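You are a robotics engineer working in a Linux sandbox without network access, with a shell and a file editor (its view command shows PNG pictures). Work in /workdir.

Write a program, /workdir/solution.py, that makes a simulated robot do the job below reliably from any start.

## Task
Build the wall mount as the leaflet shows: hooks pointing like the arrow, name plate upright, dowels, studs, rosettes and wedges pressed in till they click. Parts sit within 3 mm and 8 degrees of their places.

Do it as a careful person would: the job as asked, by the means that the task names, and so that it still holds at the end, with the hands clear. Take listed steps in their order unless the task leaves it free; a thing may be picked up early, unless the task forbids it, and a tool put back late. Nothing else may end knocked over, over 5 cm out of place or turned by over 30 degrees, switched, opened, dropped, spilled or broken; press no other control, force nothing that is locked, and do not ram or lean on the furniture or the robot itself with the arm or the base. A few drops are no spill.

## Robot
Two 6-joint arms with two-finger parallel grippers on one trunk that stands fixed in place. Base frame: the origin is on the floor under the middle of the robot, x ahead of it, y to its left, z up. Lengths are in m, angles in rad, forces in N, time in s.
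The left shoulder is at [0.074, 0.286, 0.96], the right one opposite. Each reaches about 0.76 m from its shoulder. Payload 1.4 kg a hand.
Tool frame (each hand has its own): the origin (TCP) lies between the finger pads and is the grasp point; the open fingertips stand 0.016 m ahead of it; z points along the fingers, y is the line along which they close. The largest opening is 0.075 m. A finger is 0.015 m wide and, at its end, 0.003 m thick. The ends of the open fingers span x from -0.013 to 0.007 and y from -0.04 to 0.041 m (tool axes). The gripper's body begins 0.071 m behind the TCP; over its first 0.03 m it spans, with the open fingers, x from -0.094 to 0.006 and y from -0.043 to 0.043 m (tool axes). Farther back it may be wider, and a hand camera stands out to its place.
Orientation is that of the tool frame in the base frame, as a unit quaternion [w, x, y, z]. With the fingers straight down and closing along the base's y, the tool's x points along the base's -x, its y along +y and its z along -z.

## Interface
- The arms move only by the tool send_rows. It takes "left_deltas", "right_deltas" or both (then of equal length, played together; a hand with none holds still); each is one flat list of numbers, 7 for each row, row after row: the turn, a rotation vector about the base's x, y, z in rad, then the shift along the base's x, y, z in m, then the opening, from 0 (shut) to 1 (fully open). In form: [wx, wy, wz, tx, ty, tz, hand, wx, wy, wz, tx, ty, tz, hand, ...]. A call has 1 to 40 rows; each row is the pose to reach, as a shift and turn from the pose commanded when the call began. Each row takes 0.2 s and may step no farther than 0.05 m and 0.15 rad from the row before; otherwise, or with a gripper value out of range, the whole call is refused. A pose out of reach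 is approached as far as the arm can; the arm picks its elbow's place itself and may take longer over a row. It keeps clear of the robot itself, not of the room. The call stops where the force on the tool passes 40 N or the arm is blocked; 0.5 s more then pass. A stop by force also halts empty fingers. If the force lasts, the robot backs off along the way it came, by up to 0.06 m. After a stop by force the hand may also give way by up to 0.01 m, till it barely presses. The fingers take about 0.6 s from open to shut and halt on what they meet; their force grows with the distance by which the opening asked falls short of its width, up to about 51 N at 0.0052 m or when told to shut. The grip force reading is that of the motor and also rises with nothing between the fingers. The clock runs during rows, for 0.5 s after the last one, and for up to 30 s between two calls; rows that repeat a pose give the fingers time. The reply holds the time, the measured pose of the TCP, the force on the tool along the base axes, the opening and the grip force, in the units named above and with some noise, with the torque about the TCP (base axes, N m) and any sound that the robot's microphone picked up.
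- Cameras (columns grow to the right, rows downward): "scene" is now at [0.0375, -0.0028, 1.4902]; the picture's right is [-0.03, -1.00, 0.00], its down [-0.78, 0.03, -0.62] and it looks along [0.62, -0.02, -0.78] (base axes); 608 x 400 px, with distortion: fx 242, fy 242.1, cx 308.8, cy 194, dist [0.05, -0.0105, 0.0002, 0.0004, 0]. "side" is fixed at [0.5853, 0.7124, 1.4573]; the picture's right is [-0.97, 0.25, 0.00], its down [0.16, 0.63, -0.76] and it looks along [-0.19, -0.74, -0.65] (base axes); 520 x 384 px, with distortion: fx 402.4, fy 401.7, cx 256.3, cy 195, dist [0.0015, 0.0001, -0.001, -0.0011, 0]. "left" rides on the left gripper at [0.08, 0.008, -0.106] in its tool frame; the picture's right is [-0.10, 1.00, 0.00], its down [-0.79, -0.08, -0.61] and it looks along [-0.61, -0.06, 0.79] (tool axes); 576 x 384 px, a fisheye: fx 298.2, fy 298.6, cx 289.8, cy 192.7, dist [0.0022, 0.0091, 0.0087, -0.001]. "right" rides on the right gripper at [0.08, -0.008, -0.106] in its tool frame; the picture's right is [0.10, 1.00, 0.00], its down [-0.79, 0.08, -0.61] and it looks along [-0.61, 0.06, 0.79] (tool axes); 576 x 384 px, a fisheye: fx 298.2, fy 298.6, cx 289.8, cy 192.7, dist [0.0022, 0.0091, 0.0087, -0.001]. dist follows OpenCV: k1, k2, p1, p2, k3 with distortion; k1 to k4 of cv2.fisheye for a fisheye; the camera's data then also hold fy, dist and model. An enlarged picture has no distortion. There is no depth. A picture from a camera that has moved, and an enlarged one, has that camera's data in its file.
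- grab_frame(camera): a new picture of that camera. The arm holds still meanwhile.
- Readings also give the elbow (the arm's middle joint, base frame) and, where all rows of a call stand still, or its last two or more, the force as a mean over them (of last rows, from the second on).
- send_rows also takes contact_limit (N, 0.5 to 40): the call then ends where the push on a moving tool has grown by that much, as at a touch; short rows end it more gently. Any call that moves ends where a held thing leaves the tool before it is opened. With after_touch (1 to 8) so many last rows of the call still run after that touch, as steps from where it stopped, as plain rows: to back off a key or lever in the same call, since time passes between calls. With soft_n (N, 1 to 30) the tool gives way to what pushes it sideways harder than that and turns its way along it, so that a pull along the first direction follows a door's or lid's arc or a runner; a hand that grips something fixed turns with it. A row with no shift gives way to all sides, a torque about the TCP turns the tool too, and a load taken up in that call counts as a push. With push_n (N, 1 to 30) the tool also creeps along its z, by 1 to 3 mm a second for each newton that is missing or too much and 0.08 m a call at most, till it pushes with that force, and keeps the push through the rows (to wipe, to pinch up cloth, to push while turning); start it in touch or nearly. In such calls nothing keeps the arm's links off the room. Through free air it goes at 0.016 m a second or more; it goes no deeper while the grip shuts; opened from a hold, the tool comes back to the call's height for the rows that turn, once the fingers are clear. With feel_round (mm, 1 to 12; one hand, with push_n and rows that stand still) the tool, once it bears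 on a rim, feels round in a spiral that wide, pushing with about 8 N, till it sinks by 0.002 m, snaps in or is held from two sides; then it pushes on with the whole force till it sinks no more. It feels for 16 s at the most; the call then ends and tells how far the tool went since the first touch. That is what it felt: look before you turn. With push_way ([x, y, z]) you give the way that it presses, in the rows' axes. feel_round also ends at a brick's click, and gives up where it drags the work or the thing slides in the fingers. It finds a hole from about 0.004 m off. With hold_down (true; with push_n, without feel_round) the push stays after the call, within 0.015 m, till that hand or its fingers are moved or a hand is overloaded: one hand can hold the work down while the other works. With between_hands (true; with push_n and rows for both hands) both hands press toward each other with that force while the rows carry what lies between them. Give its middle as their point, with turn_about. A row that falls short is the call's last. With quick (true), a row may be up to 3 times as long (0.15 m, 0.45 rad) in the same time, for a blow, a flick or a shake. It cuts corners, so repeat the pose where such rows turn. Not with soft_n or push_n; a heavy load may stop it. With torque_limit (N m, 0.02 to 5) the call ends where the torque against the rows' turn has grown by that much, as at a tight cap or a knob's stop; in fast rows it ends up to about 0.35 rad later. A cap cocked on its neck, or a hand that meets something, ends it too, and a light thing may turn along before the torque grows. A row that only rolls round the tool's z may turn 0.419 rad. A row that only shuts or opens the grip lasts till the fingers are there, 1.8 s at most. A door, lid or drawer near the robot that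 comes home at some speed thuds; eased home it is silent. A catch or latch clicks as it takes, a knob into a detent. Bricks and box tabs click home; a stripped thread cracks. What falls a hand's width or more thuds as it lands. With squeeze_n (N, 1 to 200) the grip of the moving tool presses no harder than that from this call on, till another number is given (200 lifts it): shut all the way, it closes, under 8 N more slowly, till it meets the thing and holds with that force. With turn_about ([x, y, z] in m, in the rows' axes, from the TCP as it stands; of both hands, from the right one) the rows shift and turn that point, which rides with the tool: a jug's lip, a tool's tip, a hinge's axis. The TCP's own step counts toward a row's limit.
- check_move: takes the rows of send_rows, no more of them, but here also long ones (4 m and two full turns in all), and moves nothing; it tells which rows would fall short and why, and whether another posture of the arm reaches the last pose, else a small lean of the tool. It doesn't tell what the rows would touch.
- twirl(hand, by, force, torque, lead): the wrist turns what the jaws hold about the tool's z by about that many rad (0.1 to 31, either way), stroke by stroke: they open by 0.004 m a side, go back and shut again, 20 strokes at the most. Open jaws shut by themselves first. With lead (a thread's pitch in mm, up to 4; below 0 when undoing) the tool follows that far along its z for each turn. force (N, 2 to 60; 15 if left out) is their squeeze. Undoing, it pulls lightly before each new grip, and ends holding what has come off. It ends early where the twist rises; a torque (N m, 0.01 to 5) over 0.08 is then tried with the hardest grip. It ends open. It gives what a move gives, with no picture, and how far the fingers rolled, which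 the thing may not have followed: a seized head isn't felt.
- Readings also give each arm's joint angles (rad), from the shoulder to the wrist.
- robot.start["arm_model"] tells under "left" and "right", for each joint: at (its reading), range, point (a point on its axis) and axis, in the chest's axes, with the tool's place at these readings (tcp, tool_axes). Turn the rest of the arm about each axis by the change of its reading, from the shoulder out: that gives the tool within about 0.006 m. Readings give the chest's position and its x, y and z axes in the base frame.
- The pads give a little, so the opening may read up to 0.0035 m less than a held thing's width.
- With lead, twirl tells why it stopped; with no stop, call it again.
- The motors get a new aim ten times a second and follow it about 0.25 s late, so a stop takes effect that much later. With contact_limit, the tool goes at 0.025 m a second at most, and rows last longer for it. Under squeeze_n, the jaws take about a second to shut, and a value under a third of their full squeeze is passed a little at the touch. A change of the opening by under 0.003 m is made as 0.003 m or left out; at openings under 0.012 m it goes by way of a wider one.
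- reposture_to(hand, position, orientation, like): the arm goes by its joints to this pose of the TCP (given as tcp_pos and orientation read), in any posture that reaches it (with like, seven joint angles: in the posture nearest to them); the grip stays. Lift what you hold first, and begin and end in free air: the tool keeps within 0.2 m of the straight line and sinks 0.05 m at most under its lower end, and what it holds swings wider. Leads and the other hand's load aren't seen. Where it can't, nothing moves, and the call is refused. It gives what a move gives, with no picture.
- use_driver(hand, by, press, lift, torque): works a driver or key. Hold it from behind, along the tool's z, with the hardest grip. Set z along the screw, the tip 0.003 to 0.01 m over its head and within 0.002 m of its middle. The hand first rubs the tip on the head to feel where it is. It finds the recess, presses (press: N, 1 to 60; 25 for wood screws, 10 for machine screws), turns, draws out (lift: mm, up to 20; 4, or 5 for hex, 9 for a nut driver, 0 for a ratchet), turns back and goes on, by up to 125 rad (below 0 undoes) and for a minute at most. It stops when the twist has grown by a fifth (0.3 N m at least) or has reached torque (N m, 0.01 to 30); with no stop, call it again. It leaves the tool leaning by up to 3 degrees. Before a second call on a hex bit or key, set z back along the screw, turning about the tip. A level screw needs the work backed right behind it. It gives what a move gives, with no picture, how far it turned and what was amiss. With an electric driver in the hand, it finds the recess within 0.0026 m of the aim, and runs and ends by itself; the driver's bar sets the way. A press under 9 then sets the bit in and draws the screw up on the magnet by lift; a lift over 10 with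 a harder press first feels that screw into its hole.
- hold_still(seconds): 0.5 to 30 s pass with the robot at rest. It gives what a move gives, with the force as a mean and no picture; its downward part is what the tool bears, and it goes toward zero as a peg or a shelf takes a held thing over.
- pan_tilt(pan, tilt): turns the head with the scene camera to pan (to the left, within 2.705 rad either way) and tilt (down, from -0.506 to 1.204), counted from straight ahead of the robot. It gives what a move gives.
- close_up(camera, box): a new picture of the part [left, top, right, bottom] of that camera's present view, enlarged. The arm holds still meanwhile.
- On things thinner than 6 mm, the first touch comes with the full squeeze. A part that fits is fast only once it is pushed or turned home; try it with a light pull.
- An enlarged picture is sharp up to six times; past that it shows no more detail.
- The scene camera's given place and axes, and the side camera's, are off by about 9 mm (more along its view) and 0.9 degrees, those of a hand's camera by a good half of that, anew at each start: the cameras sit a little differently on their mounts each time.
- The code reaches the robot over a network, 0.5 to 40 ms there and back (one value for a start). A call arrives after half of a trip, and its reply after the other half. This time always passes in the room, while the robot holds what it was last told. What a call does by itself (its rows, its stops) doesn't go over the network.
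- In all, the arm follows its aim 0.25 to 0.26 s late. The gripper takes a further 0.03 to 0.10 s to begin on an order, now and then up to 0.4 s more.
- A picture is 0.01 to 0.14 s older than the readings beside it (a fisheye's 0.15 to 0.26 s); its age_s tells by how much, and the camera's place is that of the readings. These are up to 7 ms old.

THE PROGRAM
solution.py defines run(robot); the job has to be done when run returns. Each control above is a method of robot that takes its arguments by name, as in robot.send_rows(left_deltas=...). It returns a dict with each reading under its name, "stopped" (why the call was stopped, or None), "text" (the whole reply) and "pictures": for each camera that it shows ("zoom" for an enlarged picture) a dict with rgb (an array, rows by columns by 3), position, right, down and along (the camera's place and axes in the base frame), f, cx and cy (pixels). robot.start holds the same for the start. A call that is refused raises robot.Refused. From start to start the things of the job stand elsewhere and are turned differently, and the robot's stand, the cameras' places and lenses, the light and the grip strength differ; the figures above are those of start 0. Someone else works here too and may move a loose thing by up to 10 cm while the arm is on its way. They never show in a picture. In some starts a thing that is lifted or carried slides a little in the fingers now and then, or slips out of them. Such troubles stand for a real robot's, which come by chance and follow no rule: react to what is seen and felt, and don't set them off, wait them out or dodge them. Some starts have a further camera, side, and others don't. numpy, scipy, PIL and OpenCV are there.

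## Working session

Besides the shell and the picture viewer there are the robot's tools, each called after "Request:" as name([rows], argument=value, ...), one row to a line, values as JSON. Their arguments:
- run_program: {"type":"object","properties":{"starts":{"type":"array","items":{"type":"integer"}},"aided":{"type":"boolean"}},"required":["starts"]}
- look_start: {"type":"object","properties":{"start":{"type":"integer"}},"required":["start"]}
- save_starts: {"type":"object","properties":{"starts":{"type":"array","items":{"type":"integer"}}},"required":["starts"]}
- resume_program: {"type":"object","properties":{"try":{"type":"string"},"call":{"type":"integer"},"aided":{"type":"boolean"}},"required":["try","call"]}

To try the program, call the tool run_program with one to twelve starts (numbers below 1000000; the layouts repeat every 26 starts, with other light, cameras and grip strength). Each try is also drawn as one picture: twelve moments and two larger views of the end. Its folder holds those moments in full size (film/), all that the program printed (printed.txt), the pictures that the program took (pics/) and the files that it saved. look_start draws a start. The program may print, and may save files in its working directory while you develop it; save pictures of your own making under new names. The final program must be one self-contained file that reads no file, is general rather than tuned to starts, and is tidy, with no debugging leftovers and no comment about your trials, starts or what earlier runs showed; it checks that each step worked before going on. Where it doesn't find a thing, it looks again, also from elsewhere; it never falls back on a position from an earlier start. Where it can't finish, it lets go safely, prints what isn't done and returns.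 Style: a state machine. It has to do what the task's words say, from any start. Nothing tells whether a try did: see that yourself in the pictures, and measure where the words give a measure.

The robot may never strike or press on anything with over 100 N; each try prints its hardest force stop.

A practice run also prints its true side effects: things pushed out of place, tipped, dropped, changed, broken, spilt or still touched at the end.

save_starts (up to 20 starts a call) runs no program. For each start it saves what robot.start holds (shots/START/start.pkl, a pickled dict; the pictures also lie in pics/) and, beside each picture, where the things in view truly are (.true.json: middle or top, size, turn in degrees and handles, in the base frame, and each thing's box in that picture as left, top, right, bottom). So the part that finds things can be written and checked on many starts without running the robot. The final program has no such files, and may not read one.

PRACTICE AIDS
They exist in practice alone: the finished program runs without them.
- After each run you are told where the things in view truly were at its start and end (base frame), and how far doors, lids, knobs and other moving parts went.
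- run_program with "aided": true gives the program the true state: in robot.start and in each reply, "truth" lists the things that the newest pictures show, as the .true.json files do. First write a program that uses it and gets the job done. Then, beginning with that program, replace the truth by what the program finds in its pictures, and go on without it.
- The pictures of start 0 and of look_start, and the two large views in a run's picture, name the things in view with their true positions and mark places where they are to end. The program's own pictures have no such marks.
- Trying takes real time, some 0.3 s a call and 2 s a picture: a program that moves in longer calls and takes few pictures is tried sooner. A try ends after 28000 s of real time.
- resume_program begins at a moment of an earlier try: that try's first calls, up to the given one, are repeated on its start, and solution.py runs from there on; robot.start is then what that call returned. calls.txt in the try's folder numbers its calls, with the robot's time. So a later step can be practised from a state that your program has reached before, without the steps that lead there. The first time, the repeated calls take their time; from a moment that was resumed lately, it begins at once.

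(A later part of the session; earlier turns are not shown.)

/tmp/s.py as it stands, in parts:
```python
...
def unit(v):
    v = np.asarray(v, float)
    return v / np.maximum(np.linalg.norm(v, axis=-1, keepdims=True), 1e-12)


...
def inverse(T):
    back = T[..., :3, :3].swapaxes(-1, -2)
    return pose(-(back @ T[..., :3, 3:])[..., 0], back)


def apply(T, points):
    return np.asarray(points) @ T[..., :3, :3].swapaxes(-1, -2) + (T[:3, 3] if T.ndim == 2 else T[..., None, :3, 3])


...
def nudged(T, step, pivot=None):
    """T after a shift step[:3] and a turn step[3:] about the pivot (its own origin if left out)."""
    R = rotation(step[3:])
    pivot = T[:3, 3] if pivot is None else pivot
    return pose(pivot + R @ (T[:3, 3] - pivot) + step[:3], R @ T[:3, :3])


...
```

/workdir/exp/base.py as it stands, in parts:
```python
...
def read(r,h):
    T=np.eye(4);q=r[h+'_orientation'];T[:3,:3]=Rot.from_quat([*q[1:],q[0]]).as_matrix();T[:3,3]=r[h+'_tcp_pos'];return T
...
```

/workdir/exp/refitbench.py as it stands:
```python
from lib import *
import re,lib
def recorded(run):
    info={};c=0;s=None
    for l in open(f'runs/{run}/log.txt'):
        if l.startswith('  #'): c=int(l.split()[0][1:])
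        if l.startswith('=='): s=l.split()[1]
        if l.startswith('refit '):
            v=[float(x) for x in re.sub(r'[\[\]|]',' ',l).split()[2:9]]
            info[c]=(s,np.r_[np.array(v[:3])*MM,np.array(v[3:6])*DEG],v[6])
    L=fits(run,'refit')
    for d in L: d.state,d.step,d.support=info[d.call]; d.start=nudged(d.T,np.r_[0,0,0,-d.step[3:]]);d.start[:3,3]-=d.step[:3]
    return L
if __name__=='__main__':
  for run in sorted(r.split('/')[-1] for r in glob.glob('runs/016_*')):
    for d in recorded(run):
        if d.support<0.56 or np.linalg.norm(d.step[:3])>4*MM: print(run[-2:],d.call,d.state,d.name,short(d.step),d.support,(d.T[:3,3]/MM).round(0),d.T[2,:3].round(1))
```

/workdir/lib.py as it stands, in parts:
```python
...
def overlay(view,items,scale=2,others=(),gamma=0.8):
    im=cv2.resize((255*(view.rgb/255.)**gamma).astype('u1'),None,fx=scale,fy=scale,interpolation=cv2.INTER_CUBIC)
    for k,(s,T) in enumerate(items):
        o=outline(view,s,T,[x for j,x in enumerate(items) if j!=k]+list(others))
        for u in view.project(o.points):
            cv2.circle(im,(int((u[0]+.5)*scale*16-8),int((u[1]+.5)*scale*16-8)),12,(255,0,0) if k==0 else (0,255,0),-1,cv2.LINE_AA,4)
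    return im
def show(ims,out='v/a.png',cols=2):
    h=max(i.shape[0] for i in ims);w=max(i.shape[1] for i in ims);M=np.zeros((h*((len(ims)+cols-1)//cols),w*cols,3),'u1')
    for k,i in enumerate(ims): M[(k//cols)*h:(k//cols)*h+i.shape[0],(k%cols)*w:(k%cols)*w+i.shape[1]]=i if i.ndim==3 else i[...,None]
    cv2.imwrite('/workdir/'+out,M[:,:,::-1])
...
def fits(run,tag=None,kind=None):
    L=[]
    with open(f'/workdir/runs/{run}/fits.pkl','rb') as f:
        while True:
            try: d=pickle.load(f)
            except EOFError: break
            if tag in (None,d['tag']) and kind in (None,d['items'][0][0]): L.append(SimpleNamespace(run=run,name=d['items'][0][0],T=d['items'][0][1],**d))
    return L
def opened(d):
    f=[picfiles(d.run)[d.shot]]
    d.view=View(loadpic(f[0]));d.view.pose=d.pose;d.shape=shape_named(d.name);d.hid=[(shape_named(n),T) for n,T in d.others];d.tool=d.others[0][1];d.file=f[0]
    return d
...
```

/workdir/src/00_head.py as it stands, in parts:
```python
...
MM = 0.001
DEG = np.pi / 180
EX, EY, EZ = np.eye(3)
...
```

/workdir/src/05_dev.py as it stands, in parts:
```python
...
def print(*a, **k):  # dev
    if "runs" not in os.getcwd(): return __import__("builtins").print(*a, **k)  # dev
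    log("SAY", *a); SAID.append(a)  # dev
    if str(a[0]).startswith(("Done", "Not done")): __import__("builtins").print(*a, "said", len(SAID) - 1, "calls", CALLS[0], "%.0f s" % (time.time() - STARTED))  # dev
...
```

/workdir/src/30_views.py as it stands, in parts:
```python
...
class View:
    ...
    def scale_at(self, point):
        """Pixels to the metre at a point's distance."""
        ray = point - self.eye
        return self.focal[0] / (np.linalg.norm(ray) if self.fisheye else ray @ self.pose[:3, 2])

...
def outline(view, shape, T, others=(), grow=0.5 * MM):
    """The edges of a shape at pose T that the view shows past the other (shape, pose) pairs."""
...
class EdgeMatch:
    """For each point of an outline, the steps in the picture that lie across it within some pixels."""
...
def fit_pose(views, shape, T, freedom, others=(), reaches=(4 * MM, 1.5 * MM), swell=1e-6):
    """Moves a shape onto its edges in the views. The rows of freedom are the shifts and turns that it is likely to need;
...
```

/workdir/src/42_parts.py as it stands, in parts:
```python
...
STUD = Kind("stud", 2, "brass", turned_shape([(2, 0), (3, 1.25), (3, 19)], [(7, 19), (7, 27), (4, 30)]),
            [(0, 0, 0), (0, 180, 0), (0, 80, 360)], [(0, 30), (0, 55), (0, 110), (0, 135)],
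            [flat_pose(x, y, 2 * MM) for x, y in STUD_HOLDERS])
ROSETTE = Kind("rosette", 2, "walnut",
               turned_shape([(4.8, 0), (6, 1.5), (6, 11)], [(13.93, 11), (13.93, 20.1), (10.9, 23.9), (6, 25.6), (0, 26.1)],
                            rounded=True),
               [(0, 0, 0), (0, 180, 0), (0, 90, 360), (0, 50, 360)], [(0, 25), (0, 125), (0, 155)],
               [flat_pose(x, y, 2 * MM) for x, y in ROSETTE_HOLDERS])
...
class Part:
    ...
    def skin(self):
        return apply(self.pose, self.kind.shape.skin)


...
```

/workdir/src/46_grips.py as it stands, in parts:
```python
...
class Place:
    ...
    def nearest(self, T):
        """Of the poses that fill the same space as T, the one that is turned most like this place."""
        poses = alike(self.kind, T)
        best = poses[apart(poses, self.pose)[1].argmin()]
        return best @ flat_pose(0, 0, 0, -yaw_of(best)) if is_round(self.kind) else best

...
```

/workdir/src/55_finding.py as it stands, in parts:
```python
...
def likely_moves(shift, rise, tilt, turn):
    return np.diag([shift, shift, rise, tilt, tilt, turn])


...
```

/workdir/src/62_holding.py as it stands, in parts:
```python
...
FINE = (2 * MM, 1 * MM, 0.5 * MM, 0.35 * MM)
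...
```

View /workdir/v/a.png

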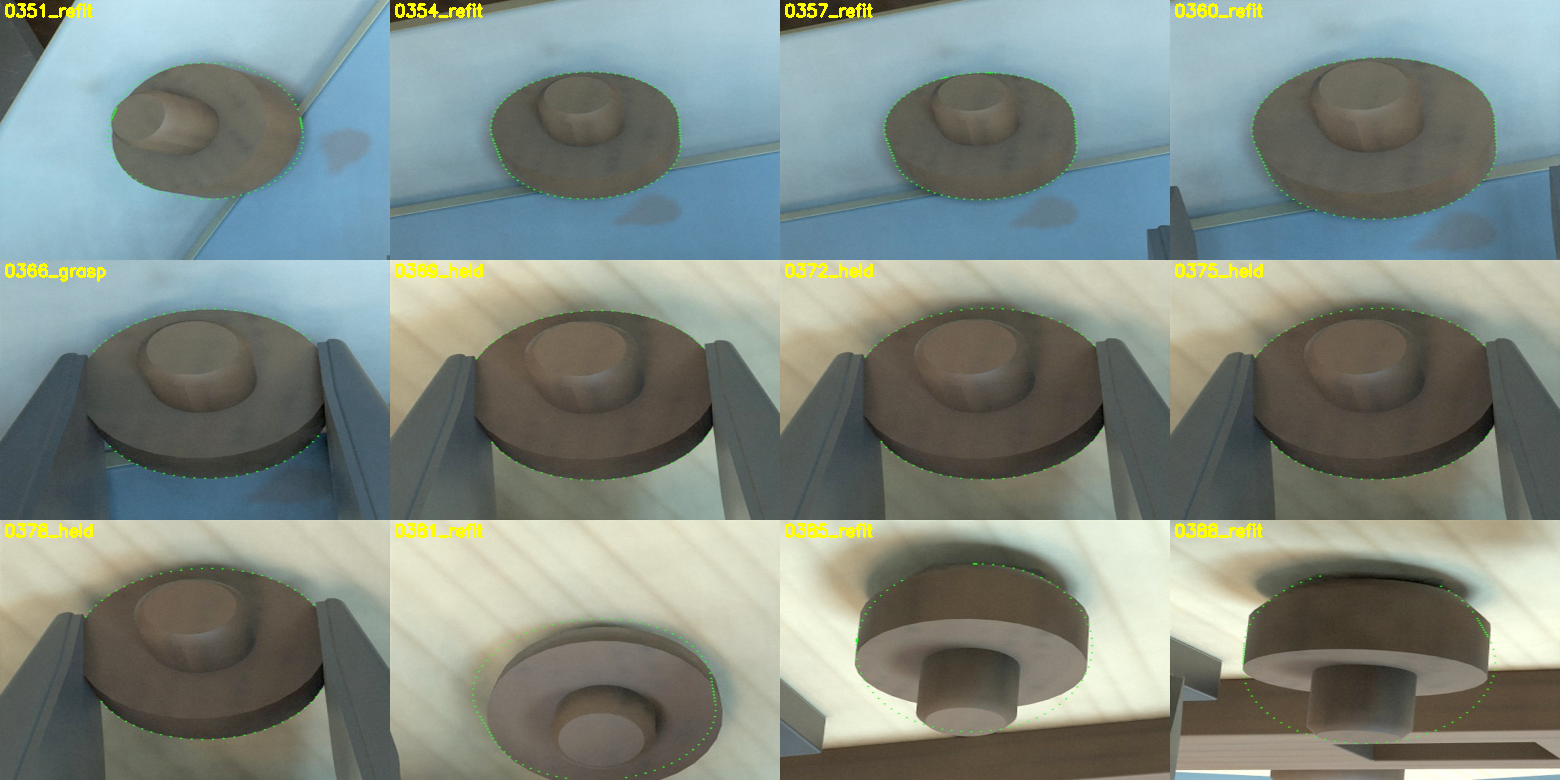

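```bash
cd /workdir; cat src/20_shapes.py; sed -n '/^Outline/,$p' src/30_views.py
```

```text
# ---------------------------------------------------------------- shapes

class Solid:
    """A convex piece, for lines of sight and for collisions."""

    def __init__(self, corners):
        hull = ConvexHull(corners)
        self.corners = np.asarray(corners)[hull.vertices]
        self.planes = np.unique(hull.equations.round(6), axis=0)
        self.centre = (self.corners.min(0) + self.corners.max(0)) / 2
        self.radius = np.linalg.norm(self.corners - self.centre, axis=1).max()

    def skin(self, spacing):
        """Points that cover the surface."""
        seams, faces = [], []
        for a, b, c in self.corners[ConvexHull(self.corners).simplices]:
            count = int(np.linalg.norm([a - b, b - c, c - a], axis=1).max() / spacing * 2) + 1
            u, v = np.triu_indices(count + 1)
            points = a + np.outer(u / count, b - a) + np.outer(1 - v / count, c - a)
            seams.append(points[(u == 0) | (v == count) | (u == v)])
            faces.append(points)
        points = np.vstack([self.corners, *seams, *faces])
        return points[np.unique((points / spacing).round(), axis=0, return_index=True)[1]]

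    def covers(self, points, inset):
        """Whether any of the points lies over or under this upright piece, that far in from its sides."""
        sides = self.planes[np.abs(self.planes[:, 2]) < 0.5]
        return (points @ sides[:, :3].T + sides[:, 3] < -inset).all(1).any()

    def hides(self, eye, points, grow):
        """Which of the points lie behind this piece, seen from the eye."""
        rays = points - eye
        share = np.clip(rays @ (self.centre - eye) / (rays * rays).sum(1), 0, 1)
        near = np.linalg.norm(eye + share[:, None] * rays - self.centre, axis=1) < self.radius + 2 * max(grow, 0)
        hidden = np.zeros(len(points), bool)
        if near.any():
            outside = self.planes[:, :3] @ eye + self.planes[:, 3] - grow
            rate = rays[near] @ self.planes[:, :3].T
            cut = -outside / np.where(np.abs(rate) < 1e-12, 1e-12, rate)
            enter = np.where(rate < 0, cut, 0).max(1, initial=0)
            leave = np.where(rate >= 0, cut, 1).min(1, initial=1)
            hidden[near] = enter < leave
        return hidden


class Shape:
    """A rigid thing: convex pieces, the mouths of its holes, points on its edges, and rings of its turned surfaces.

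    An edge sample holds its place, its direction, the normals of the two faces that meet there,
    whether it shows only as a contour, and whether the first face is known to be the brighter.
    All edges are rounded with one radius.
    """

    def __init__(self, spacing, rounding=0.0):
        self.spacing, self.rounding = spacing, rounding
        self.solids = []
        self.mouths = []
        self.edges = np.zeros((0, 14))
        self.rings = np.zeros((0, 4))

    def corners(self):
        return np.vstack([solid.corners for solid in self.solids])

    def middle(self):
        return (self.corners.min(0) + self.corners.max(0)) / 2

    def size(self):
        return np.linalg.norm(np.ptp(self.corners, axis=0))

    def skin(self):
        points = np.vstack([solid.skin(self.spacing + MM) for solid in self.solids])
        for mouth in self.mouths:
            points = points[~((points > mouth.min(0)) & (points < mouth.max(0)))[:, :2].all(1)]
        return np.vstack([points, self.edges[:, :3]]) if self.mouths else points

    def add_edge(self, a, b, first, second, smooth=False, bright=0):
        count = max(1, round(np.linalg.norm(b - a) / self.spacing + 0.01))
        points = a + (np.arange(count)[:, None] + 0.5) / count * (b - a)
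        rest = np.r_[unit(b - a), first, second, smooth, bright]
        self.edges = np.vstack([self.edges, np.c_[points, np.tile(rest, (count, 1))]])

    def add_circle(self, centre, radius, first, second, smooth=False, bright=0):
        """A circular edge; the faces' normals are given as (radial, axial)."""
        count = max(12, round(2 * np.pi * radius / self.spacing))
        angle = np.arange(count) * 2 * np.pi / count
        radial = np.c_[np.cos(angle), np.sin(angle), np.zeros(count)]
        ways = [np.cross(EZ, radial), radial * first[0] + EZ * first[1], radial * second[0] + EZ * second[1]]
        self.edges = np.vstack([self.edges, np.column_stack(
            [centre + radial * radius, *ways, np.full(count, smooth), np.full(count, bright)])])

    def add_hole(self, x, y, z, diameter):
        self.add_circle(np.array([x, y, z]), diameter / 2, (0, 1), (-1, 0), bright=1)
        self.mouths.append(drum(x, y, diameter / 2, [z]))

    def add_slot(self, corners, z):
        self.add_rim(corners, z, bright=0)
        self.mouths.append(np.c_[corners, np.full(len(corners), z)])

    def add_rim(self, corners, z, bright=1):
        """The border of a recess or a mark in a top face; corners run anticlockwise."""
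        corners = np.c_[corners, np.full(len(corners), z)]
        for a, b in zip(corners, np.roll(corners, -1, 0)):
            self.add_edge(a, b, EZ, np.cross(EZ, unit(b - a)), bright=bright)

    def add_prism(self, corners, low, high, T=np.eye(4), pieces=None, top_only=False, bright=0):
        """An anticlockwise polygon raised from low to high; pieces lists its convex parts' corners."""
        corners = np.asarray(corners, float)
        top, foot = (apply(T, np.c_[corners, np.full(len(corners), z)]) for z in (high, low))
        up = T[:3, 2]
        sides = np.cross(unit(np.roll(top, -1, 0) - top), up)
        for i, side in enumerate(sides):
            j = (i + 1) % len(corners)
            self.add_edge(top[i], top[j], up, side, bright=bright)
            if not top_only:
                self.add_edge(foot[i], foot[j], -up, side)
                self.add_edge(foot[j], top[j], side, sides[j], smooth=side @ sides[j] > 0.8)
        for piece in [range(len(corners))] if pieces is None else pieces:
            self.solids.append(Solid(np.vstack([top[list(piece)], foot[list(piece)]])))

    def add_frame(self, outer, inner, height):
        """Four walls between two rectangles."""
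        self.add_prism(outer, 0, height, pieces=[], top_only=True, bright=1)
        self.add_rim(inner, height)
        for i in range(4):
            wall = (outer[i - 1], outer[i], inner[i], inner[i - 1])
            self.solids.append(Solid([(x, y, z) for x, y in wall for z in (0, height)]))

    def add_turned(self, profile, rounded=False):
        """A convex turned piece about z, by (radius, z) from the foot up. If rounded, only its ends have creases."""
        profile = np.asarray(profile, float)
        steps = np.diff(profile, axis=0)
        normals = np.vstack([(0, -1), unit(np.c_[steps[:, 1], -steps[:, 0]]), (0, 1)])
        for (radius, z), below, above in zip(profile, normals, normals[1:]):
            if radius > 0:
                self.add_circle(EZ * z, radius, above, below, smooth=rounded and profile[0, 1] < z < profile[-1, 1])
        for start, step, normal in zip(profile, steps, normals[1:]):
            count = max(1, round(np.linalg.norm(step) / self.spacing))
            places = start + (np.arange(count)[:, None] + 0.5) / count * step
            self.rings = np.vstack([self.rings, np.c_[places, np.tile(normal, (count, 1))]])
        self.solids.append(Solid(np.vstack([drum(0, 0, radius, [z]) for radius, z in profile])))

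    def hides(self, eye, points, grow):
        hidden = np.zeros(len(points), bool)
        for solid in self.solids:
            hidden |= solid.hides(eye, points, grow)
        return hidden

    def seen_from(self, eye):
        """The edges and contours that face the eye: places, outward directions, contour flags, brightness hints."""
        points, along, first, second = (self.edges[:, k:k + 3] for k in (0, 3, 6, 9))
        rays = unit(eye - points)
        a, b = (first * rays).sum(1), (second * rays).sum(1)
        contour = a * b < 0
        shown = contour | ((self.edges[:, 12] == 0) & (a > 0) & (b > 0))
        shown &= np.abs((along * rays).sum(1)) < 0.95
        out = unit(np.cross(along, rays))
        away = np.where((contour & (self.edges[:, 13] == 0))[:, None], first + second, second - first * 1e-3)
        away = np.where(self.edges[:, 13:] != 0, second - (second * rays).sum(1, keepdims=True) * rays, away)
        out *= np.where((out * away).sum(1) < 0, -1, 1)[:, None]
        if self.rounding:
            inward = (first + second) / (1 + (first * second).sum(1, keepdims=True))
            points = points + self.rounding * (np.where(contour[:, None], out, unit(inward)) - inward)
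        found = [np.c_[points, out, contour, self.edges[:, 13]][shown]]
        radius, z, radial, axial = self.rings.T
        cosine = (radial * radius + axial * (z - eye[2])) / (radial * np.hypot(eye[0], eye[1]) + 1e-12)
        has = np.abs(cosine) < 1
        for side in (-1, 1):
            angle = np.arctan2(eye[1], eye[0]) + side * np.arccos(cosine[has])
            way = np.c_[np.cos(angle), np.sin(angle), np.zeros(len(angle))]
            found.append(np.c_[way * radius[has, None] + EZ * z[has, None],
                               way * radial[has, None] + EZ * axial[has, None],
                               np.ones(len(angle)), np.zeros(len(angle))])
        found = np.vstack(found)
        return found[~self.hides(eye, found[:, :3], -0.15 * MM - self.rounding / 2)]


def rectangle(x, y, length, width):
    return np.array([(-1, -1), (1, -1), (1, 1), (-1, 1)]) * (length / 2, width / 2) + (x, y)


def box_corners(x, y, z):
    return np.array(list(itertools.product(x, y, z)), float)


def drum(x, y, radius, heights):
    angles = np.arange(16) * np.pi / 8
    return np.array([(x + radius * np.cos(a), y + radius * np.sin(a), z) for a in angles for z in heights])
Outline = namedtuple("Outline", "points out contour bright")
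LINEAR = (np.arange(256, dtype=np.float32) / 255) ** 2.2


class View:
    """A picture with its lens; self.pose is the camera's pose in whichever frame the caller works in."""

    def __init__(self, picture):
        self.rgb = picture["rgb"]
        self.size = np.array(self.rgb.shape[1::-1])
        self.focal = np.array([picture["f"], picture.get("fy", picture["f"])])
        self.middle = np.array([picture["cx"], picture["cy"]]) - 0.5
        self.fisheye = picture.get("model") == "fisheye"
        self.bend = np.asarray(picture.get("dist", np.zeros(5)), float)
        axes = np.column_stack([picture[k] for k in ("right", "down", "along")])
        self.told = pose(picture["position"], Rotation.from_matrix(axes).as_matrix())
        self.pose = self.told.copy()
        self.blurs = {}
        self.faint = 0.15
        self.shot, self.picture = CALLS[0], {k: v for k, v in picture.items() if k != "rgb"}  # dev

    @property
    def eye(self):
        return self.pose[:3, 3]

    def project(self, points, camera=None):
        camera = self.pose if camera is None else camera
        v = (np.asarray(points) - camera[:3, 3]) @ camera[:3, :3]
        k = self.bend
        if self.fisheye:
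            off = np.maximum(np.hypot(v[..., 0], v[..., 1]), 1e-12)
            angle = np.minimum(np.arctan2(off, v[..., 2]), 1.5)
            s = angle * angle
            flat = v[..., :2] * (angle * (1 + s * (k[0] + s * (k[1] + s * (k[2] + s * k[3])))) / off)[..., None]
        else:
            flat = v[..., :2] / np.maximum(v[..., 2:], 1e-4)
            if k.any():
                s = np.minimum((flat * flat).sum(-1, keepdims=True), 3)
                flat = flat * (1 + s * (k[0] + s * k[1]))
        return flat * self.focal + self.middle

    def scale_at(self, point):
        """Pixels to the metre at a point's distance."""
        ray = point - self.eye
        return self.focal[0] / (np.linalg.norm(ray) if self.fisheye else ray @ self.pose[:3, 2])

    def holds(self, pixels, border=3):
        return ((pixels > border) & (pixels < self.size - 1 - border)).all(-1)

    def light(self):
        """The picture in linear light, brightened if it is dark."""
        light = LINEAR[self.rgb]
        return light / np.float32(np.clip(np.percentile(light[::5, ::5], 97) / 0.7, 0.25, 1))

    def blurred(self, sigma):
        if sigma not in self.blurs:
            self.blurs[sigma] = cv2.GaussianBlur(self.light, (0, 0), sigma)
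        return self.blurs[sigma]


def sample(image, pixels):
    """The image at the given pixel places, interpolated."""
    flat = np.asarray(pixels, np.float32).reshape(-1, 2)
    padded = np.vstack([flat, np.zeros((-len(flat) % 256 + 256, 2), np.float32)]).reshape(-1, 256, 2)
    values = cv2.remap(image, padded, None, cv2.INTER_LINEAR, borderMode=cv2.BORDER_REPLICATE)
    return values.reshape((-1,) + image.shape[2:])[:len(flat)].reshape(np.shape(pixels)[:-1] + image.shape[2:])


def painted(view, shape, T, canvas=None, value=1):
    """A picture that holds the value wherever the shape covers the view."""
    canvas = np.zeros(view.rgb.shape[:2], np.uint8) if canvas is None else canvas
    for solid in shape.solids:
        pixels = np.clip(view.project(apply(T, solid.corners)), -5000, 5000)
        cv2.fillConvexPoly(canvas, cv2.convexHull((pixels * 8).round().astype(np.int32)), value, shift=3)
    return canvas


def mosaic(views, xs, ys, grain=0.6 * MM):
    """Joins views that share one eye into a view straight down, over these ranges of the plane z = 0."""
    eye = views[0].eye
    x, y = np.meshgrid(np.arange(xs[1], xs[0], -grain), np.arange(ys[1], ys[0], -grain), indexing="ij")
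    spots = np.stack([x, y, np.zeros_like(x)], -1)[::8, ::8]
    rgb, depth = np.zeros((len(spots) * 8 - 8, spots.shape[1] * 8 - 8, 3), np.uint8), 0
    grid = np.stack(np.meshgrid(np.arange(rgb.shape[1]), np.arange(rgb.shape[0])), -1).astype(np.float32) / 8
    for view in views:
        pixels = cv2.remap(view.project(spots).astype(np.float32), grid, None, cv2.INTER_LINEAR)
        inside = np.minimum(pixels, view.size - 1 - pixels).min(-1) * view.focal[0] ** 3
        piece = cv2.remap(view.rgb, pixels, None, cv2.INTER_CUBIC)
        shared = (np.minimum(inside, depth) > 0)[::6, ::6]
        shared &= piece[::6, ::6, 1] > 10
        gain = np.median(rgb[::6, ::6][shared] / (piece[::6, ::6][shared] + 0.5), axis=0) if shared.any() else 1
        rgb[inside > depth] = np.minimum(piece[inside > depth] * gain, 255)
        depth = np.maximum(depth, inside)
    return View({"rgb": rgb, "f": eye[2] / grain, "cx": (ys[1] - eye[1]) / grain + 0.5,
                 "cy": (xs[1] - eye[0]) / grain + 0.5, "position": eye, "right": -EY, "down": -EX, "along": -EZ})


def outline(view, shape, T, others=(), grow=0.5 * MM):
    """The edges of a shape at pose T that the view shows past the other (shape, pose) pairs."""
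    seen = shape.seen_from(apply(inverse(T), view.eye))
    points, out = apply(T, seen[:, :3]), seen[:, 3:6] @ T[:3, :3].T
    keep = view.holds(view.project(points))
    for other, place in others:
        back = inverse(place)
        keep[keep] = ~other.hides(apply(back, view.eye), apply(back, points[keep]), grow)
    return Outline(points[keep], out[keep], seen[keep, 6] > 0, seen[keep, 7])


def share_shown(view, shape, T, others):
    """The share of a shape's edges that the view shows past the others."""
    return len(outline(view, shape, T, others).points) / len(shape.seen_from(apply(inverse(T), view.eye)))


class EdgeMatch:
    """For each point of an outline, the steps in the picture that lie across it within some pixels."""

    def __init__(self, view, line, reach):
        self.view, self.line, self.reach = view, line, reach
        self.pixels = view.project(line.points)
        rays = unit(line.points - view.eye)
        along = unit(view.project(line.points + np.cross(rays, line.out) * 1e-4) - self.pixels)
        across = np.c_[-along[:, 1], along[:, 0]]
        outward = view.project(line.points + line.out * 1e-4) - self.pixels
        self.across = across * np.where((across * outward).sum(1) < 0, -1, 1)[:, None]
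        stride = max(1, round(reach / 8))
        count = int(np.ceil(reach / stride)) + 2
        offsets = np.arange(-count, count + 1) * stride
        places = (self.pixels[:, None, None] + self.across[:, None, None] * offsets[:, None, None]
                  + along[:, None, None] * np.array([-1.0, 0, 1])[:, None] * stride)
        colours = sample(view.blurred(0.6 * stride), places).mean(2)
        slope = colours[:, 2:] - colours[:, :-2]
        size = np.linalg.norm(slope, axis=2)
        before, here, after = size[:, :-2], size[:, 1:-1], size[:, 2:]
        peak = (here > before) & (here >= after)
        peak &= line.bright[:, None] * slope[:, 1:-1, :2].sum(2) <= 0
        self.places = offsets[2:-2] + stride * np.where(
            peak, 0.5 * (before - after) / np.minimum(before - 2 * here + after, -1e-6), 0)
        contrast = here / (np.linalg.norm(colours[:, 2:-2], axis=2) + 0.02)
        self.strength = np.where(peak, contrast ** 2 / (contrast ** 2 + view.faint ** 2), 0)

    def offsets(self, pixels):
        return ((pixels - self.pixels) * self.across).sum(1)

    def nearest(self, offsets, spread):
        """The best step for each point that now lies at these offsets, and how much it counts."""
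        weight = self.strength / (1 + ((self.places - offsets[:, None]) / (spread * self.reach)) ** 2) ** 2
        rows, best = np.arange(len(weight)), weight.argmax(1)
        return self.places[rows, best], weight[rows, best]


def fit_edges(matches, locate, prior, spreads, start=None):
    """Finds the parameters for which locate(match, parameters) puts the outlines on their steps.

    prior holds the parameters' standard deviations; spreads are the tolerances of the rounds, as shares of
    the reach. Returns the parameters, their information and each point's support.
    """
    x = np.zeros(len(prior)) if start is None else start.copy()
    base = [m.offsets(locate(m, x)) for m in matches]
    slopes = np.vstack([np.column_stack([(m.offsets(locate(m, x + step)) - b) / step.sum()
                                         for step in np.diag(prior * 0.01)]) for m, b in zip(matches, base)])
    reaches = np.concatenate([np.full(len(m.pixels), m.reach) for m in matches])
    for spread in spreads:
        offsets = [m.offsets(locate(m, x)) for m in matches]
        aims, weights = map(np.concatenate, zip(*[m.nearest(o, spread) for m, o in zip(matches, offsets)]))
        trust = weights / (spread * reaches) ** 2
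        information = slopes.T @ (slopes * trust[:, None])
        pull = slopes.T @ (trust * (aims - np.concatenate(offsets)))
        x = x + np.linalg.solve(information + np.diag(prior ** -2.0), pull - x / prior ** 2)
    return x, information, weights


def locate_camera(views, shape, others=(), reaches=(8, 3), shift=0.02, turn=0.1):
    """Corrects the common pose of some views by a shape that stands at the origin."""
    start = views[0].pose
    prior = np.repeat([shift, turn], 3)
    x = np.zeros(6)
    for reach in reaches:
        lines = [outline(view, shape, np.eye(4), others, 1.5 * MM) for view in views]
        if min(len(line.points) for line in lines) < 8:
            return np.zeros((6, 6)), np.zeros(1)
        matches = [EdgeMatch(view, line, reach) for view, line in zip(views, lines)]
        x, information, weights = fit_edges(
            matches, lambda m, step: m.view.project(m.line.points, nudged(start, step)), prior,
            np.geomspace(0.8, max(0.9 / reach, 0.25), 6), x)
        for view in views:
            view.pose = nudged(start, x)
    return information, weights


def fit_pose(views, shape, T, freedom, others=(), reaches=(4 * MM, 1.5 * MM), swell=1e-6):
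    """Moves a shape onto its edges in the views. The rows of freedom are the shifts and turns that it is likely to need;
    swell is how much larger or smaller it may seem all round. Returns the pose and the edges' support."""
    x, weights = np.zeros(len(freedom) + 1), np.zeros(1)
    pivot = apply(T, shape.middle)

    def locate(match, step):
        points = apply(nudged(T, step[1:] @ freedom, pivot) @ back, match.line.points)
        return match.view.project(points + match.line.out * match.line.contour[:, None] * step[0] * swell)

    for reach in reaches:
        now = nudged(T, x[1:] @ freedom, pivot)
        pixels = [max(2.0, reach * view.scale_at(pivot)) for view in views]
        lines = [outline(view, shape, now, others) for view in views]
        matches = [EdgeMatch(view, line, p) for view, line, p in zip(views, lines, pixels) if len(line.points) >= 8]
        if not matches:
            return T, np.zeros(1)
        back = inverse(now)
        x, _, weights = fit_edges(matches, locate, np.ones(len(x)), np.geomspace(0.8, 0.35, 5), x)
    return nudged(T, x[1:] @ freedom, pivot), weights


def search(score, spread, rounds=8, count=150):
    """The parameters with the best score, by drawing samples and narrowing in on the best of them."""
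    random = np.random.default_rng(0)
    mean, covariance = np.zeros(len(spread)), np.diag(spread ** 2)
    for _ in range(rounds):
        tries = random.multivariate_normal(mean, covariance, count, method="cholesky")
        scores = np.array([score(x) - 0.01 * ((x / spread) ** 2).sum() for x in tries])
        best = tries[np.argsort(-scores)[:count // 8]]
        mean, covariance = best.mean(0), 0.7 * np.cov(best.T) + 0.15 * covariance
    return mean, score(mean)
```

```bash
cd /workdir; sed -n 1,200p lib.py | tail -60 | cut -c1-220; cat exp/refit2.py
```

```text
import glob as _g
for _f in sorted(_g.glob('/workdir/src/*.py')): exec(compile(open(_f).read(),_f,'exec'))
import pickle,json,glob,time,sys
np.set_printoptions(precision=4,suppress=True,linewidth=200)
def loadpic(f):
    p=json.load(open(f[:-4]+'.json')); p={k:(np.array(v) if isinstance(v,list) else v) for k,v in p.items()}
    p['rgb']=cv2.imread(f)[:,:,::-1].copy(); return p
def overlay(view,items,scale=2,others=(),gamma=0.8):
    im=cv2.resize((255*(view.rgb/255.)**gamma).astype('u1'),None,fx=scale,fy=scale,interpolation=cv2.INTER_CUBIC)
    for k,(s,T) in enumerate(items):
        o=outline(view,s,T,[x for j,x in enumerate(items) if j!=k]+list(others))
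        for u in view.project(o.points):
            cv2.circle(im,(int((u[0]+.5)*scale*16-8),int((u[1]+.5)*scale*16-8)),12,(255,0,0) if k==0 else (0,255,0),-1,cv2.LINE_AA,4)
    return im
def show(ims,out='v/a.png',cols=2):
    h=max(i.shape[0] for i in ims);w=max(i.shape[1] for i in ims);M=np.zeros((h*((len(ims)+cols-1)//cols),w*cols,3),'u1')
    for k,i in enumerate(ims): M[(k//cols)*h:(k//cols)*h+i.shape[0],(k%cols)*w:(k%cols)*w+i.shape[1]]=i if i.ndim==3 else i[...,None]
    cv2.imwrite('/workdir/'+out,M[:,:,::-1])
def kept(run):
    L=pickle.load(open(f'/workdir/runs/{run}/keep.pkl','rb'))
    for k in L:
        v=View.__new__(View);v.__dict__.update(k['state']);v.blurs={};k['view']=v
    return L
def asview(d):
    v=View.__new__(View);v.__dict__.update(d);v.blurs={};v.faint=.15;return v
def mosaics():
    return {s:{**d,'m':asview(d['m']),'wide':asview(d['wide'])} for s,d in pickle.load(open('/workdir/v/mos.pkl','rb')).items()}
def shape_named(n):
    return gripper_shape(n) if isinstance(n,int) else TRAY if n=='tray' else LEAFLET if n=='leaflet' else next(k for k in KINDS if k.name==n).shape
def fits(run,tag=None,kind=None):
    L=[]
    with open(f'/workdir/runs/{run}/fits.pkl','rb') as f:
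        while True:
            try: d=pickle.load(f)
            except EOFError: break
            if tag in (None,d['tag']) and kind in (None,d['items'][0][0]): L.append(SimpleNamespace(run=run,name=d['items'][0][0],T=d['items'][0][1],**d))
    return L
def opened(d):
    f=[picfiles(d.run)[d.shot]]
    d.view=View(loadpic(f[0]));d.view.pose=d.pose;d.shape=shape_named(d.name);d.hid=[(shape_named(n),T) for n,T in d.others];d.tool=d.others[0][1];d.file=f[0]
    return d
@functools.lru_cache(None)
def picfiles(run):
    calls=[int(l.split()[0][1:]) for l in open(f'/workdir/runs/{run}/log.txt') if l.startswith('  #') and l.split()[1] in ('grab_frame','close_up')]
    fs=sorted((f for f in glob.glob(f'/workdir/runs/{run}/pics/*.png') if '/000_' not in f),key=lambda f:int(f.split('/')[-1].split('_')[0]))
    assert len(fs)==len(calls),(len(fs),len(calls))
    return dict(zip(calls,fs))

def job_at(run,state,nth=-1):
    """The job as it was on the nth entry into a state."""
    calls=[];c=0
    for l in open(f'/workdir/runs/{run}/log.txt'):
        if l.startswith('  #'): c=int(l.split()[0][1:])
        if l.startswith('== '+state): calls.append(c)
    job=Job(SimpleNamespace(start={}));load_state(job,f'/workdir/runs/{run}',calls[nth],state);return job
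from lib import *
import lib
from refitbench import recorded
lib.log=lambda *a:None
t0=time.process_time();n=0;ims=[]
for run in sorted(r.split('/')[-1] for r in glob.glob('runs/%s_*'%sys.argv[1])):
    prev=None
    for d in recorded(run):
        opened(d);kind=next(k for k in KINDS if k.name==d.name);d.view.faint=0.07 if d.shape.size<=0.1 else .15
        part=Part(kind,d.start);second=d.state=='APPROACH' and prev and prev.state=='APPROACH' and d.call-prev.call<=3
        part.seen_closely=bool(second) or d.state=='CHECK' and prev and prev.name==d.name and prev.support>.45
        if d.state=='CHECK': part.place=next((p for p in PLACES if p.kind is kind and apart(p.nearest(d.start),p.pose)[0]<14*MM and apart(p.nearest(d.start),p.pose)[1]<.3),None)
        s,T=fit_at_rest(part,d.view,d.hid,[]);n+=1;prev=d
        e=difference(alike(kind,T),d.T);e=e[np.linalg.norm(e[:,3:],axis=1).argmin()]
        if np.linalg.norm(e[:3])>1*MM or np.linalg.norm(e[3:])>4*DEG or s<.45:
            print(run[-2:],d.call,d.state,d.name,'P' if part.place else '','old %.2f new %.2f'%(d.support,s),short(e),(T[:3,3]/MM).round(1),T[2,:3].round(1))
            im=cv2.resize(overlay(d.view,[(d.shape,T)],1,d.hid),(300,200),interpolation=cv2.INTER_AREA);cv2.putText(im,'%s #%d %.2f'%(run[-2:],d.call,s),(3,14),0,.5,(255,255,0),1);ims.append(im)
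print(n,(time.process_time()-t0)/n);show(ims[:30],cols=5)
```

```bash
cd /workdir; cat > exp/mirror.py <<'E'
from lib import *
import lib
lib.log=lambda *a:None
def mirrored(kind, T, eye):
    centre, axis = apply(T, kind.shape.skin.mean(0)), T[:3, 2]
    sight = unit(centre - eye)
    other = axis - 2 * (axis @ sight) * sight
    return nudged(T, np.r_[0, 0, 0, unit(np.cross(axis, other)) * np.arccos(np.clip(axis @ other,-1,1))], centre)
ims=[];R=[]
for run in sorted(r.split('/')[-1] for p in ('016','018','019','021') for r in glob.glob('runs/%s_*'%p)):
  for kind in (ROSETTE,STUD):
    for d in fits(run,'refit',kind.name):
        try: opened(d)
        except AssertionError: break
        d.view.faint=0.07
        out=[]
        for T in (d.T,mirrored(kind,d.T,d.view.eye)):
            mv=likely_moves(2*MM,2*MM,4*DEG,4*DEG)
            T,w=fit_pose([d.view],kind.shape,T,mv,d.hid,(3*MM,1.5*MM))
            T,w=fit_pose([d.view],kind.shape,T,mv,d.hid,FINE[1:3])
            out.append((w.mean(),(w-.3).sum(),(w-.4).sum(),len(w),T))
        a=(d.T[:3,2]@unit(d.view.eye-d.T[:3,3]))
        R.append((kind.name,run[-11:],d.call,a,out,d))
        d.view=None
for r in R:
    o=r[4]
    if o[1][1]>0.6*o[0][1] or o[0][0]<.5: print(*r[:3],'cos %.2f'%r[3],'| own %.2f %.0f %.0f n%d'%o[0][:4],'| mirror %.2f %.0f %.0f n%d'%o[1][:4],'up %.2f %.2f'%(o[0][4][2,2],o[1][4][2,2]))
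print(len(R))
E
./py exp/mirror.py
```

```text
rosette 016_start26 463 cos 0.72 | own 0.52 23 12 n105 | mirror 0.39 17 -2 n187 up 1.00 0.04
rosette 016_start26 466 cos 0.55 | own 0.49 20 9 n108 | mirror 0.38 14 -4 n181 up 1.00 0.52
rosette 016_start26 538 cos -0.98 | own 0.26 -7 -25 n176 | mirror 0.24 -5 -13 n78 up 0.01 0.37
rosette 016_start26 547 cos 0.17 | own 0.90 59 49 n98 | mirror 0.90 59 49 n98 up 0.00 0.00
rosette 016_start71 538 cos 0.88 | own 0.25 -4 -13 n89 | mirror 0.27 -5 -25 n194 up 1.00 -0.45
rosette 016_start71 595 cos -0.99 | own 0.21 -17 -35 n180 | mirror 0.25 -4 -12 n79 up -0.07 0.30
rosette 018_start60 394 cos 1.00 | own 0.94 47 39 n73 | mirror 0.64 57 40 n168 up 1.00 -0.99
rosette 018_start60 397 cos 1.00 | own 0.32 2 -7 n89 | mirror 0.24 -10 -28 n178 up 1.00 -0.98
rosette 018_start60 472 cos 0.14 | own 0.91 59 49 n97 | mirror 0.91 59 49 n97 up 0.00 0.00
rosette 018_start60 475 cos 0.17 | own 0.92 60 50 n97 | mirror 0.92 60 50 n97 up 0.00 0.00
rosette 019_start56 422 cos 0.11 | own 0.88 57 47 n97 | mirror 0.89 57 47 n97 up 0.00 0.00
rosette 019_start56 425 cos 0.13 | own 0.89 58 48 n98 | mirror 0.89 58 48 n98 up 0.00 0.00
rosette 021_start63 359 cos 0.11 | own 0.86 57 47 n101 | mirror 0.86 57 47 n101 up 0.64 0.64
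stud 021_start67 325 cos 0.98 | own 0.42 11 2 n88 | mirror 0.25 -7 -20 n129 up 1.00 -0.86
rosette 021_start68 351 cos 0.96 | own 0.51 18 10 n89 | mirror 0.37 13 -6 n191 up 0.99 -0.86
rosette 021_start68 381 cos 0.88 | own 0.47 13 5 n78 | mirror 0.85 100 82 n180 up 0.67 -1.00
rosette 021_start68 385 cos 1.00 | own 0.45 12 4 n79 | mirror 0.30 -0 -15 n145 up 0.62 -0.55
rosette 021_start68 388 cos 0.94 | own 0.46 12 5 n79 | mirror 0.33 6 -12 n179 up 0.62 0.07
rosette 021_start68 619 cos 0.02 | own 0.45 20 6 n134 | mirror 0.38 8 -2 n98 up 0.02 0.17
272
```

```bash
cd /workdir; cat > exp/mirror2.py <<'E'
from lib import *
import lib
lib.log=lambda *a:None
exec(open('exp/mirror.py').read().split('ims=[]')[0])
ims=[]
for run,calls in (('021_start68',(351,354,357,360,385)),('018_start60',(394,))):
    for d in fits(run,'refit','rosette'):
        if d.call in calls:
            opened(d);d.view.faint=.07;kind=ROSETTE
            T=mirrored(kind,d.T,d.view.eye);mv=likely_moves(2*MM,2*MM,4*DEG,4*DEG)
            T,w=fit_pose([d.view],kind.shape,T,mv,d.hid,(3*MM,1.5*MM)); T,w=fit_pose([d.view],kind.shape,T,mv,d.hid,FINE[1:3])
            print(d.call,d.T[:3,2],T[:3,2],unit(d.view.eye-d.T[:3,3]),w.mean(),len(w))
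            ims.append(cv2.resize(overlay(d.view,[(d.shape,T)],1,d.hid,.6),(480,320)))
show(ims,cols=3)
E
./py exp/mirror2.py
```

```text
351 [-0.0044 -0.0005  1.    ] [ 0.1694 -0.4753 -0.8634] [-0.0997  0.2521  0.9626] 0.36729384594276787 191
354 [-0.7118  0.1299  0.6903] [-0.4232  0.0033 -0.906 ] [-0.2386  0.0941  0.9665] 0.43060509280934745 196
357 [-0.7058  0.1279  0.6968] [-0.4694 -0.0034 -0.883 ] [-0.1995  0.086   0.9761] 0.3858780479250485 191
360 [-0.7075  0.1295  0.6948] [-0.4087 -0.0283 -0.9122] [-0.2463  0.1033  0.9637] 0.40605401233377936 195
385 [-0.3345 -0.7114  0.6181] [ 0.2324  0.7995 -0.5538] [-0.2879 -0.7721  0.5665] 0.29931572859896244 145
394 [-0.0071  0.0051  1.    ] [ 0.1016 -0.0767 -0.9919] [-0.0454  0.0358  0.9983] 0.6402282050344028 168
```

View /workdir/v/a.png

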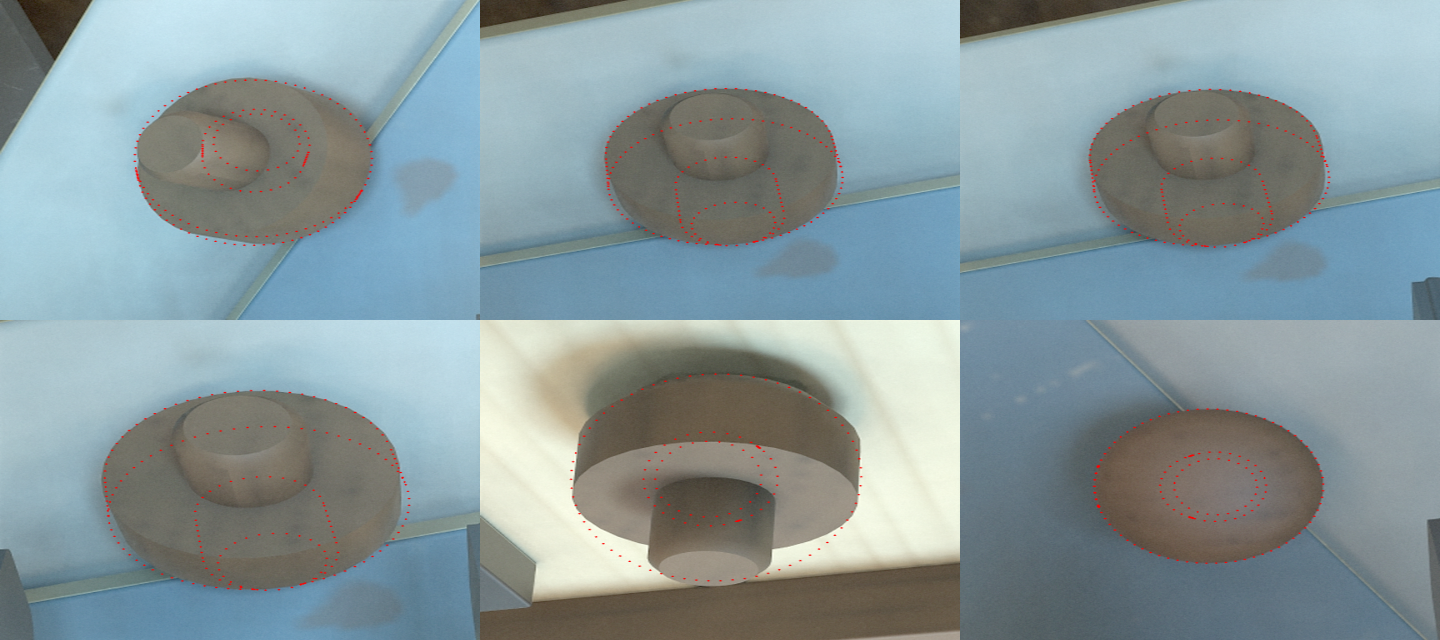

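```bash
cd /workdir; cat > exp/mirror3.py <<'E'
from lib import *
import lib
lib.log=lambda *a:None
kind=ROSETTE
def pegsupport(view,T,others):
    line=outline(view,kind.shape,T,others)
    loc=apply(inverse(T),line.points); peg=(np.hypot(*loc[:,:2].T)<7*MM)&(loc[:,2]<0.012)
    if peg.sum()<8: return -1,peg.sum()
    m=EdgeMatch(view,line,max(2,0.5*MM*view.scale_at(T[:3,3])))
    return m.nearest(np.zeros(len(peg)),0.4)[1][peg].mean(),peg.sum()
A=[];B=[]
for run in sorted(r.split('/')[-1] for p in ('016','018','019','021') for r in glob.glob('runs/%s_*'%p)):
    for d in fits(run,'refit',kind.name):
        try: opened(d)
        except AssertionError: break
        d.view.faint=0.07; T=d.T
        centre=apply(T,EZ*0.016); sight=unit(d.view.eye-centre); a=T[:3,2]@sight
        if a<-0.3: A.append((run[-2:],d.call,round(a,2),*np.round(pegsupport(d.view,T,d.hid),2)))
        if a>0.3:
            best=[]
            for other in (-T[:3,2],T[:3,2]-2*a*sight):
                ax=unit(np.cross(T[:3,2],other+1e-3*T[:3,0]))
                U=nudged(T,np.r_[0,0,0,ax*np.arccos(np.clip(T[:3,2]@other,-1,1))],centre)
                mv=likely_moves(2*MM,2*MM,6*DEG,6*DEG)
                U,w=fit_pose([d.view],kind.shape,U,mv,d.hid,(3*MM,1.5*MM)); U,w=fit_pose([d.view],kind.shape,U,mv,d.hid,FINE[1:3])
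                best.append((round(w.mean(),2),round(float(pegsupport(d.view,U,d.hid)[0]),2)))
            B.append((max(b[1] for b in best),run[-2:],d.call,round(a,2),best))
print('peg shown:',[ '%s#%d %.2f: %.2f'%a[:4] for a in A])
B.sort(reverse=True); print(len(B))
for b in B[:16]: print(b[1],b[2],float(b[3]),[tuple(map(float,x)) for x in b[4]])
E
./py exp/mirror3.py
```

```text
peg shown: ['26#479 -0.94: 0.82', '26#482 -0.87: 0.76', '26#485 -0.78: 0.82', '26#507 -0.78: 0.82', '26#516 -0.99: 0.87', '26#519 -0.98: 0.88', '26#538 -0.98: 0.36', '71#541 -0.90: 0.81', '71#544 -0.84: 0.74', '71#561 -0.83: 0.73', '71#570 -0.99: 0.95', '71#573 -0.99: 0.94', '71#595 -0.99: 0.13', '52#387 -0.69: 0.85', '52#390 -0.99: 0.86', '52#393 -0.99: 0.85', '52#416 -0.99: 0.90', '60#406 -0.95: 0.88', '60#442 -0.45: 0.90', '61#441 -0.72: 0.87', '61#444 -0.85: 0.78', '61#463 -0.86: 0.79', '56#388 -0.71: 0.93', '56#392 -0.46: 0.93', '68#595 -0.35: 0.95', '70#379 -0.37: 0.87', '70#382 -0.47: 0.89', '70#403 -0.49: 0.79']
113
68 591 0.93 [(0.91, 0.86), (0.43, 0.31)]
68 381 0.86 [(0.35, 0.34), (0.85, 0.8)]
26 463 0.68 [(0.79, 0.78), (0.41, 0.45)]
68 360 0.83 [(0.79, 0.74), (0.38, 0.3)]
68 354 0.83 [(0.76, 0.73), (0.39, 0.32)]
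68 357 0.81 [(0.75, 0.67), (0.38, 0.3)]
26 466 0.48 [(0.41, 0.36), (0.4, 0.48)]
57 422 0.42 [(0.43, 0.23), (0.39, 0.45)]
71 610 0.97 [(0.55, 0.44), (0.4, 0.43)]
65 454 0.85 [(0.49, 0.43), (0.43, 0.38)]
62 643 0.89 [(0.63, 0.4), (0.45, 0.43)]
68 388 0.93 [(0.39, 0.42), (0.34, 0.27)]
52 428 0.97 [(0.53, 0.41), (0.47, 0.39)]
65 420 0.9 [(0.63, 0.4), (0.4, 0.37)]
62 640 0.93 [(0.63, 0.35), (0.43, 0.4)]
27 389 0.65 [(0.49, 0.26), (0.44, 0.39)]
```

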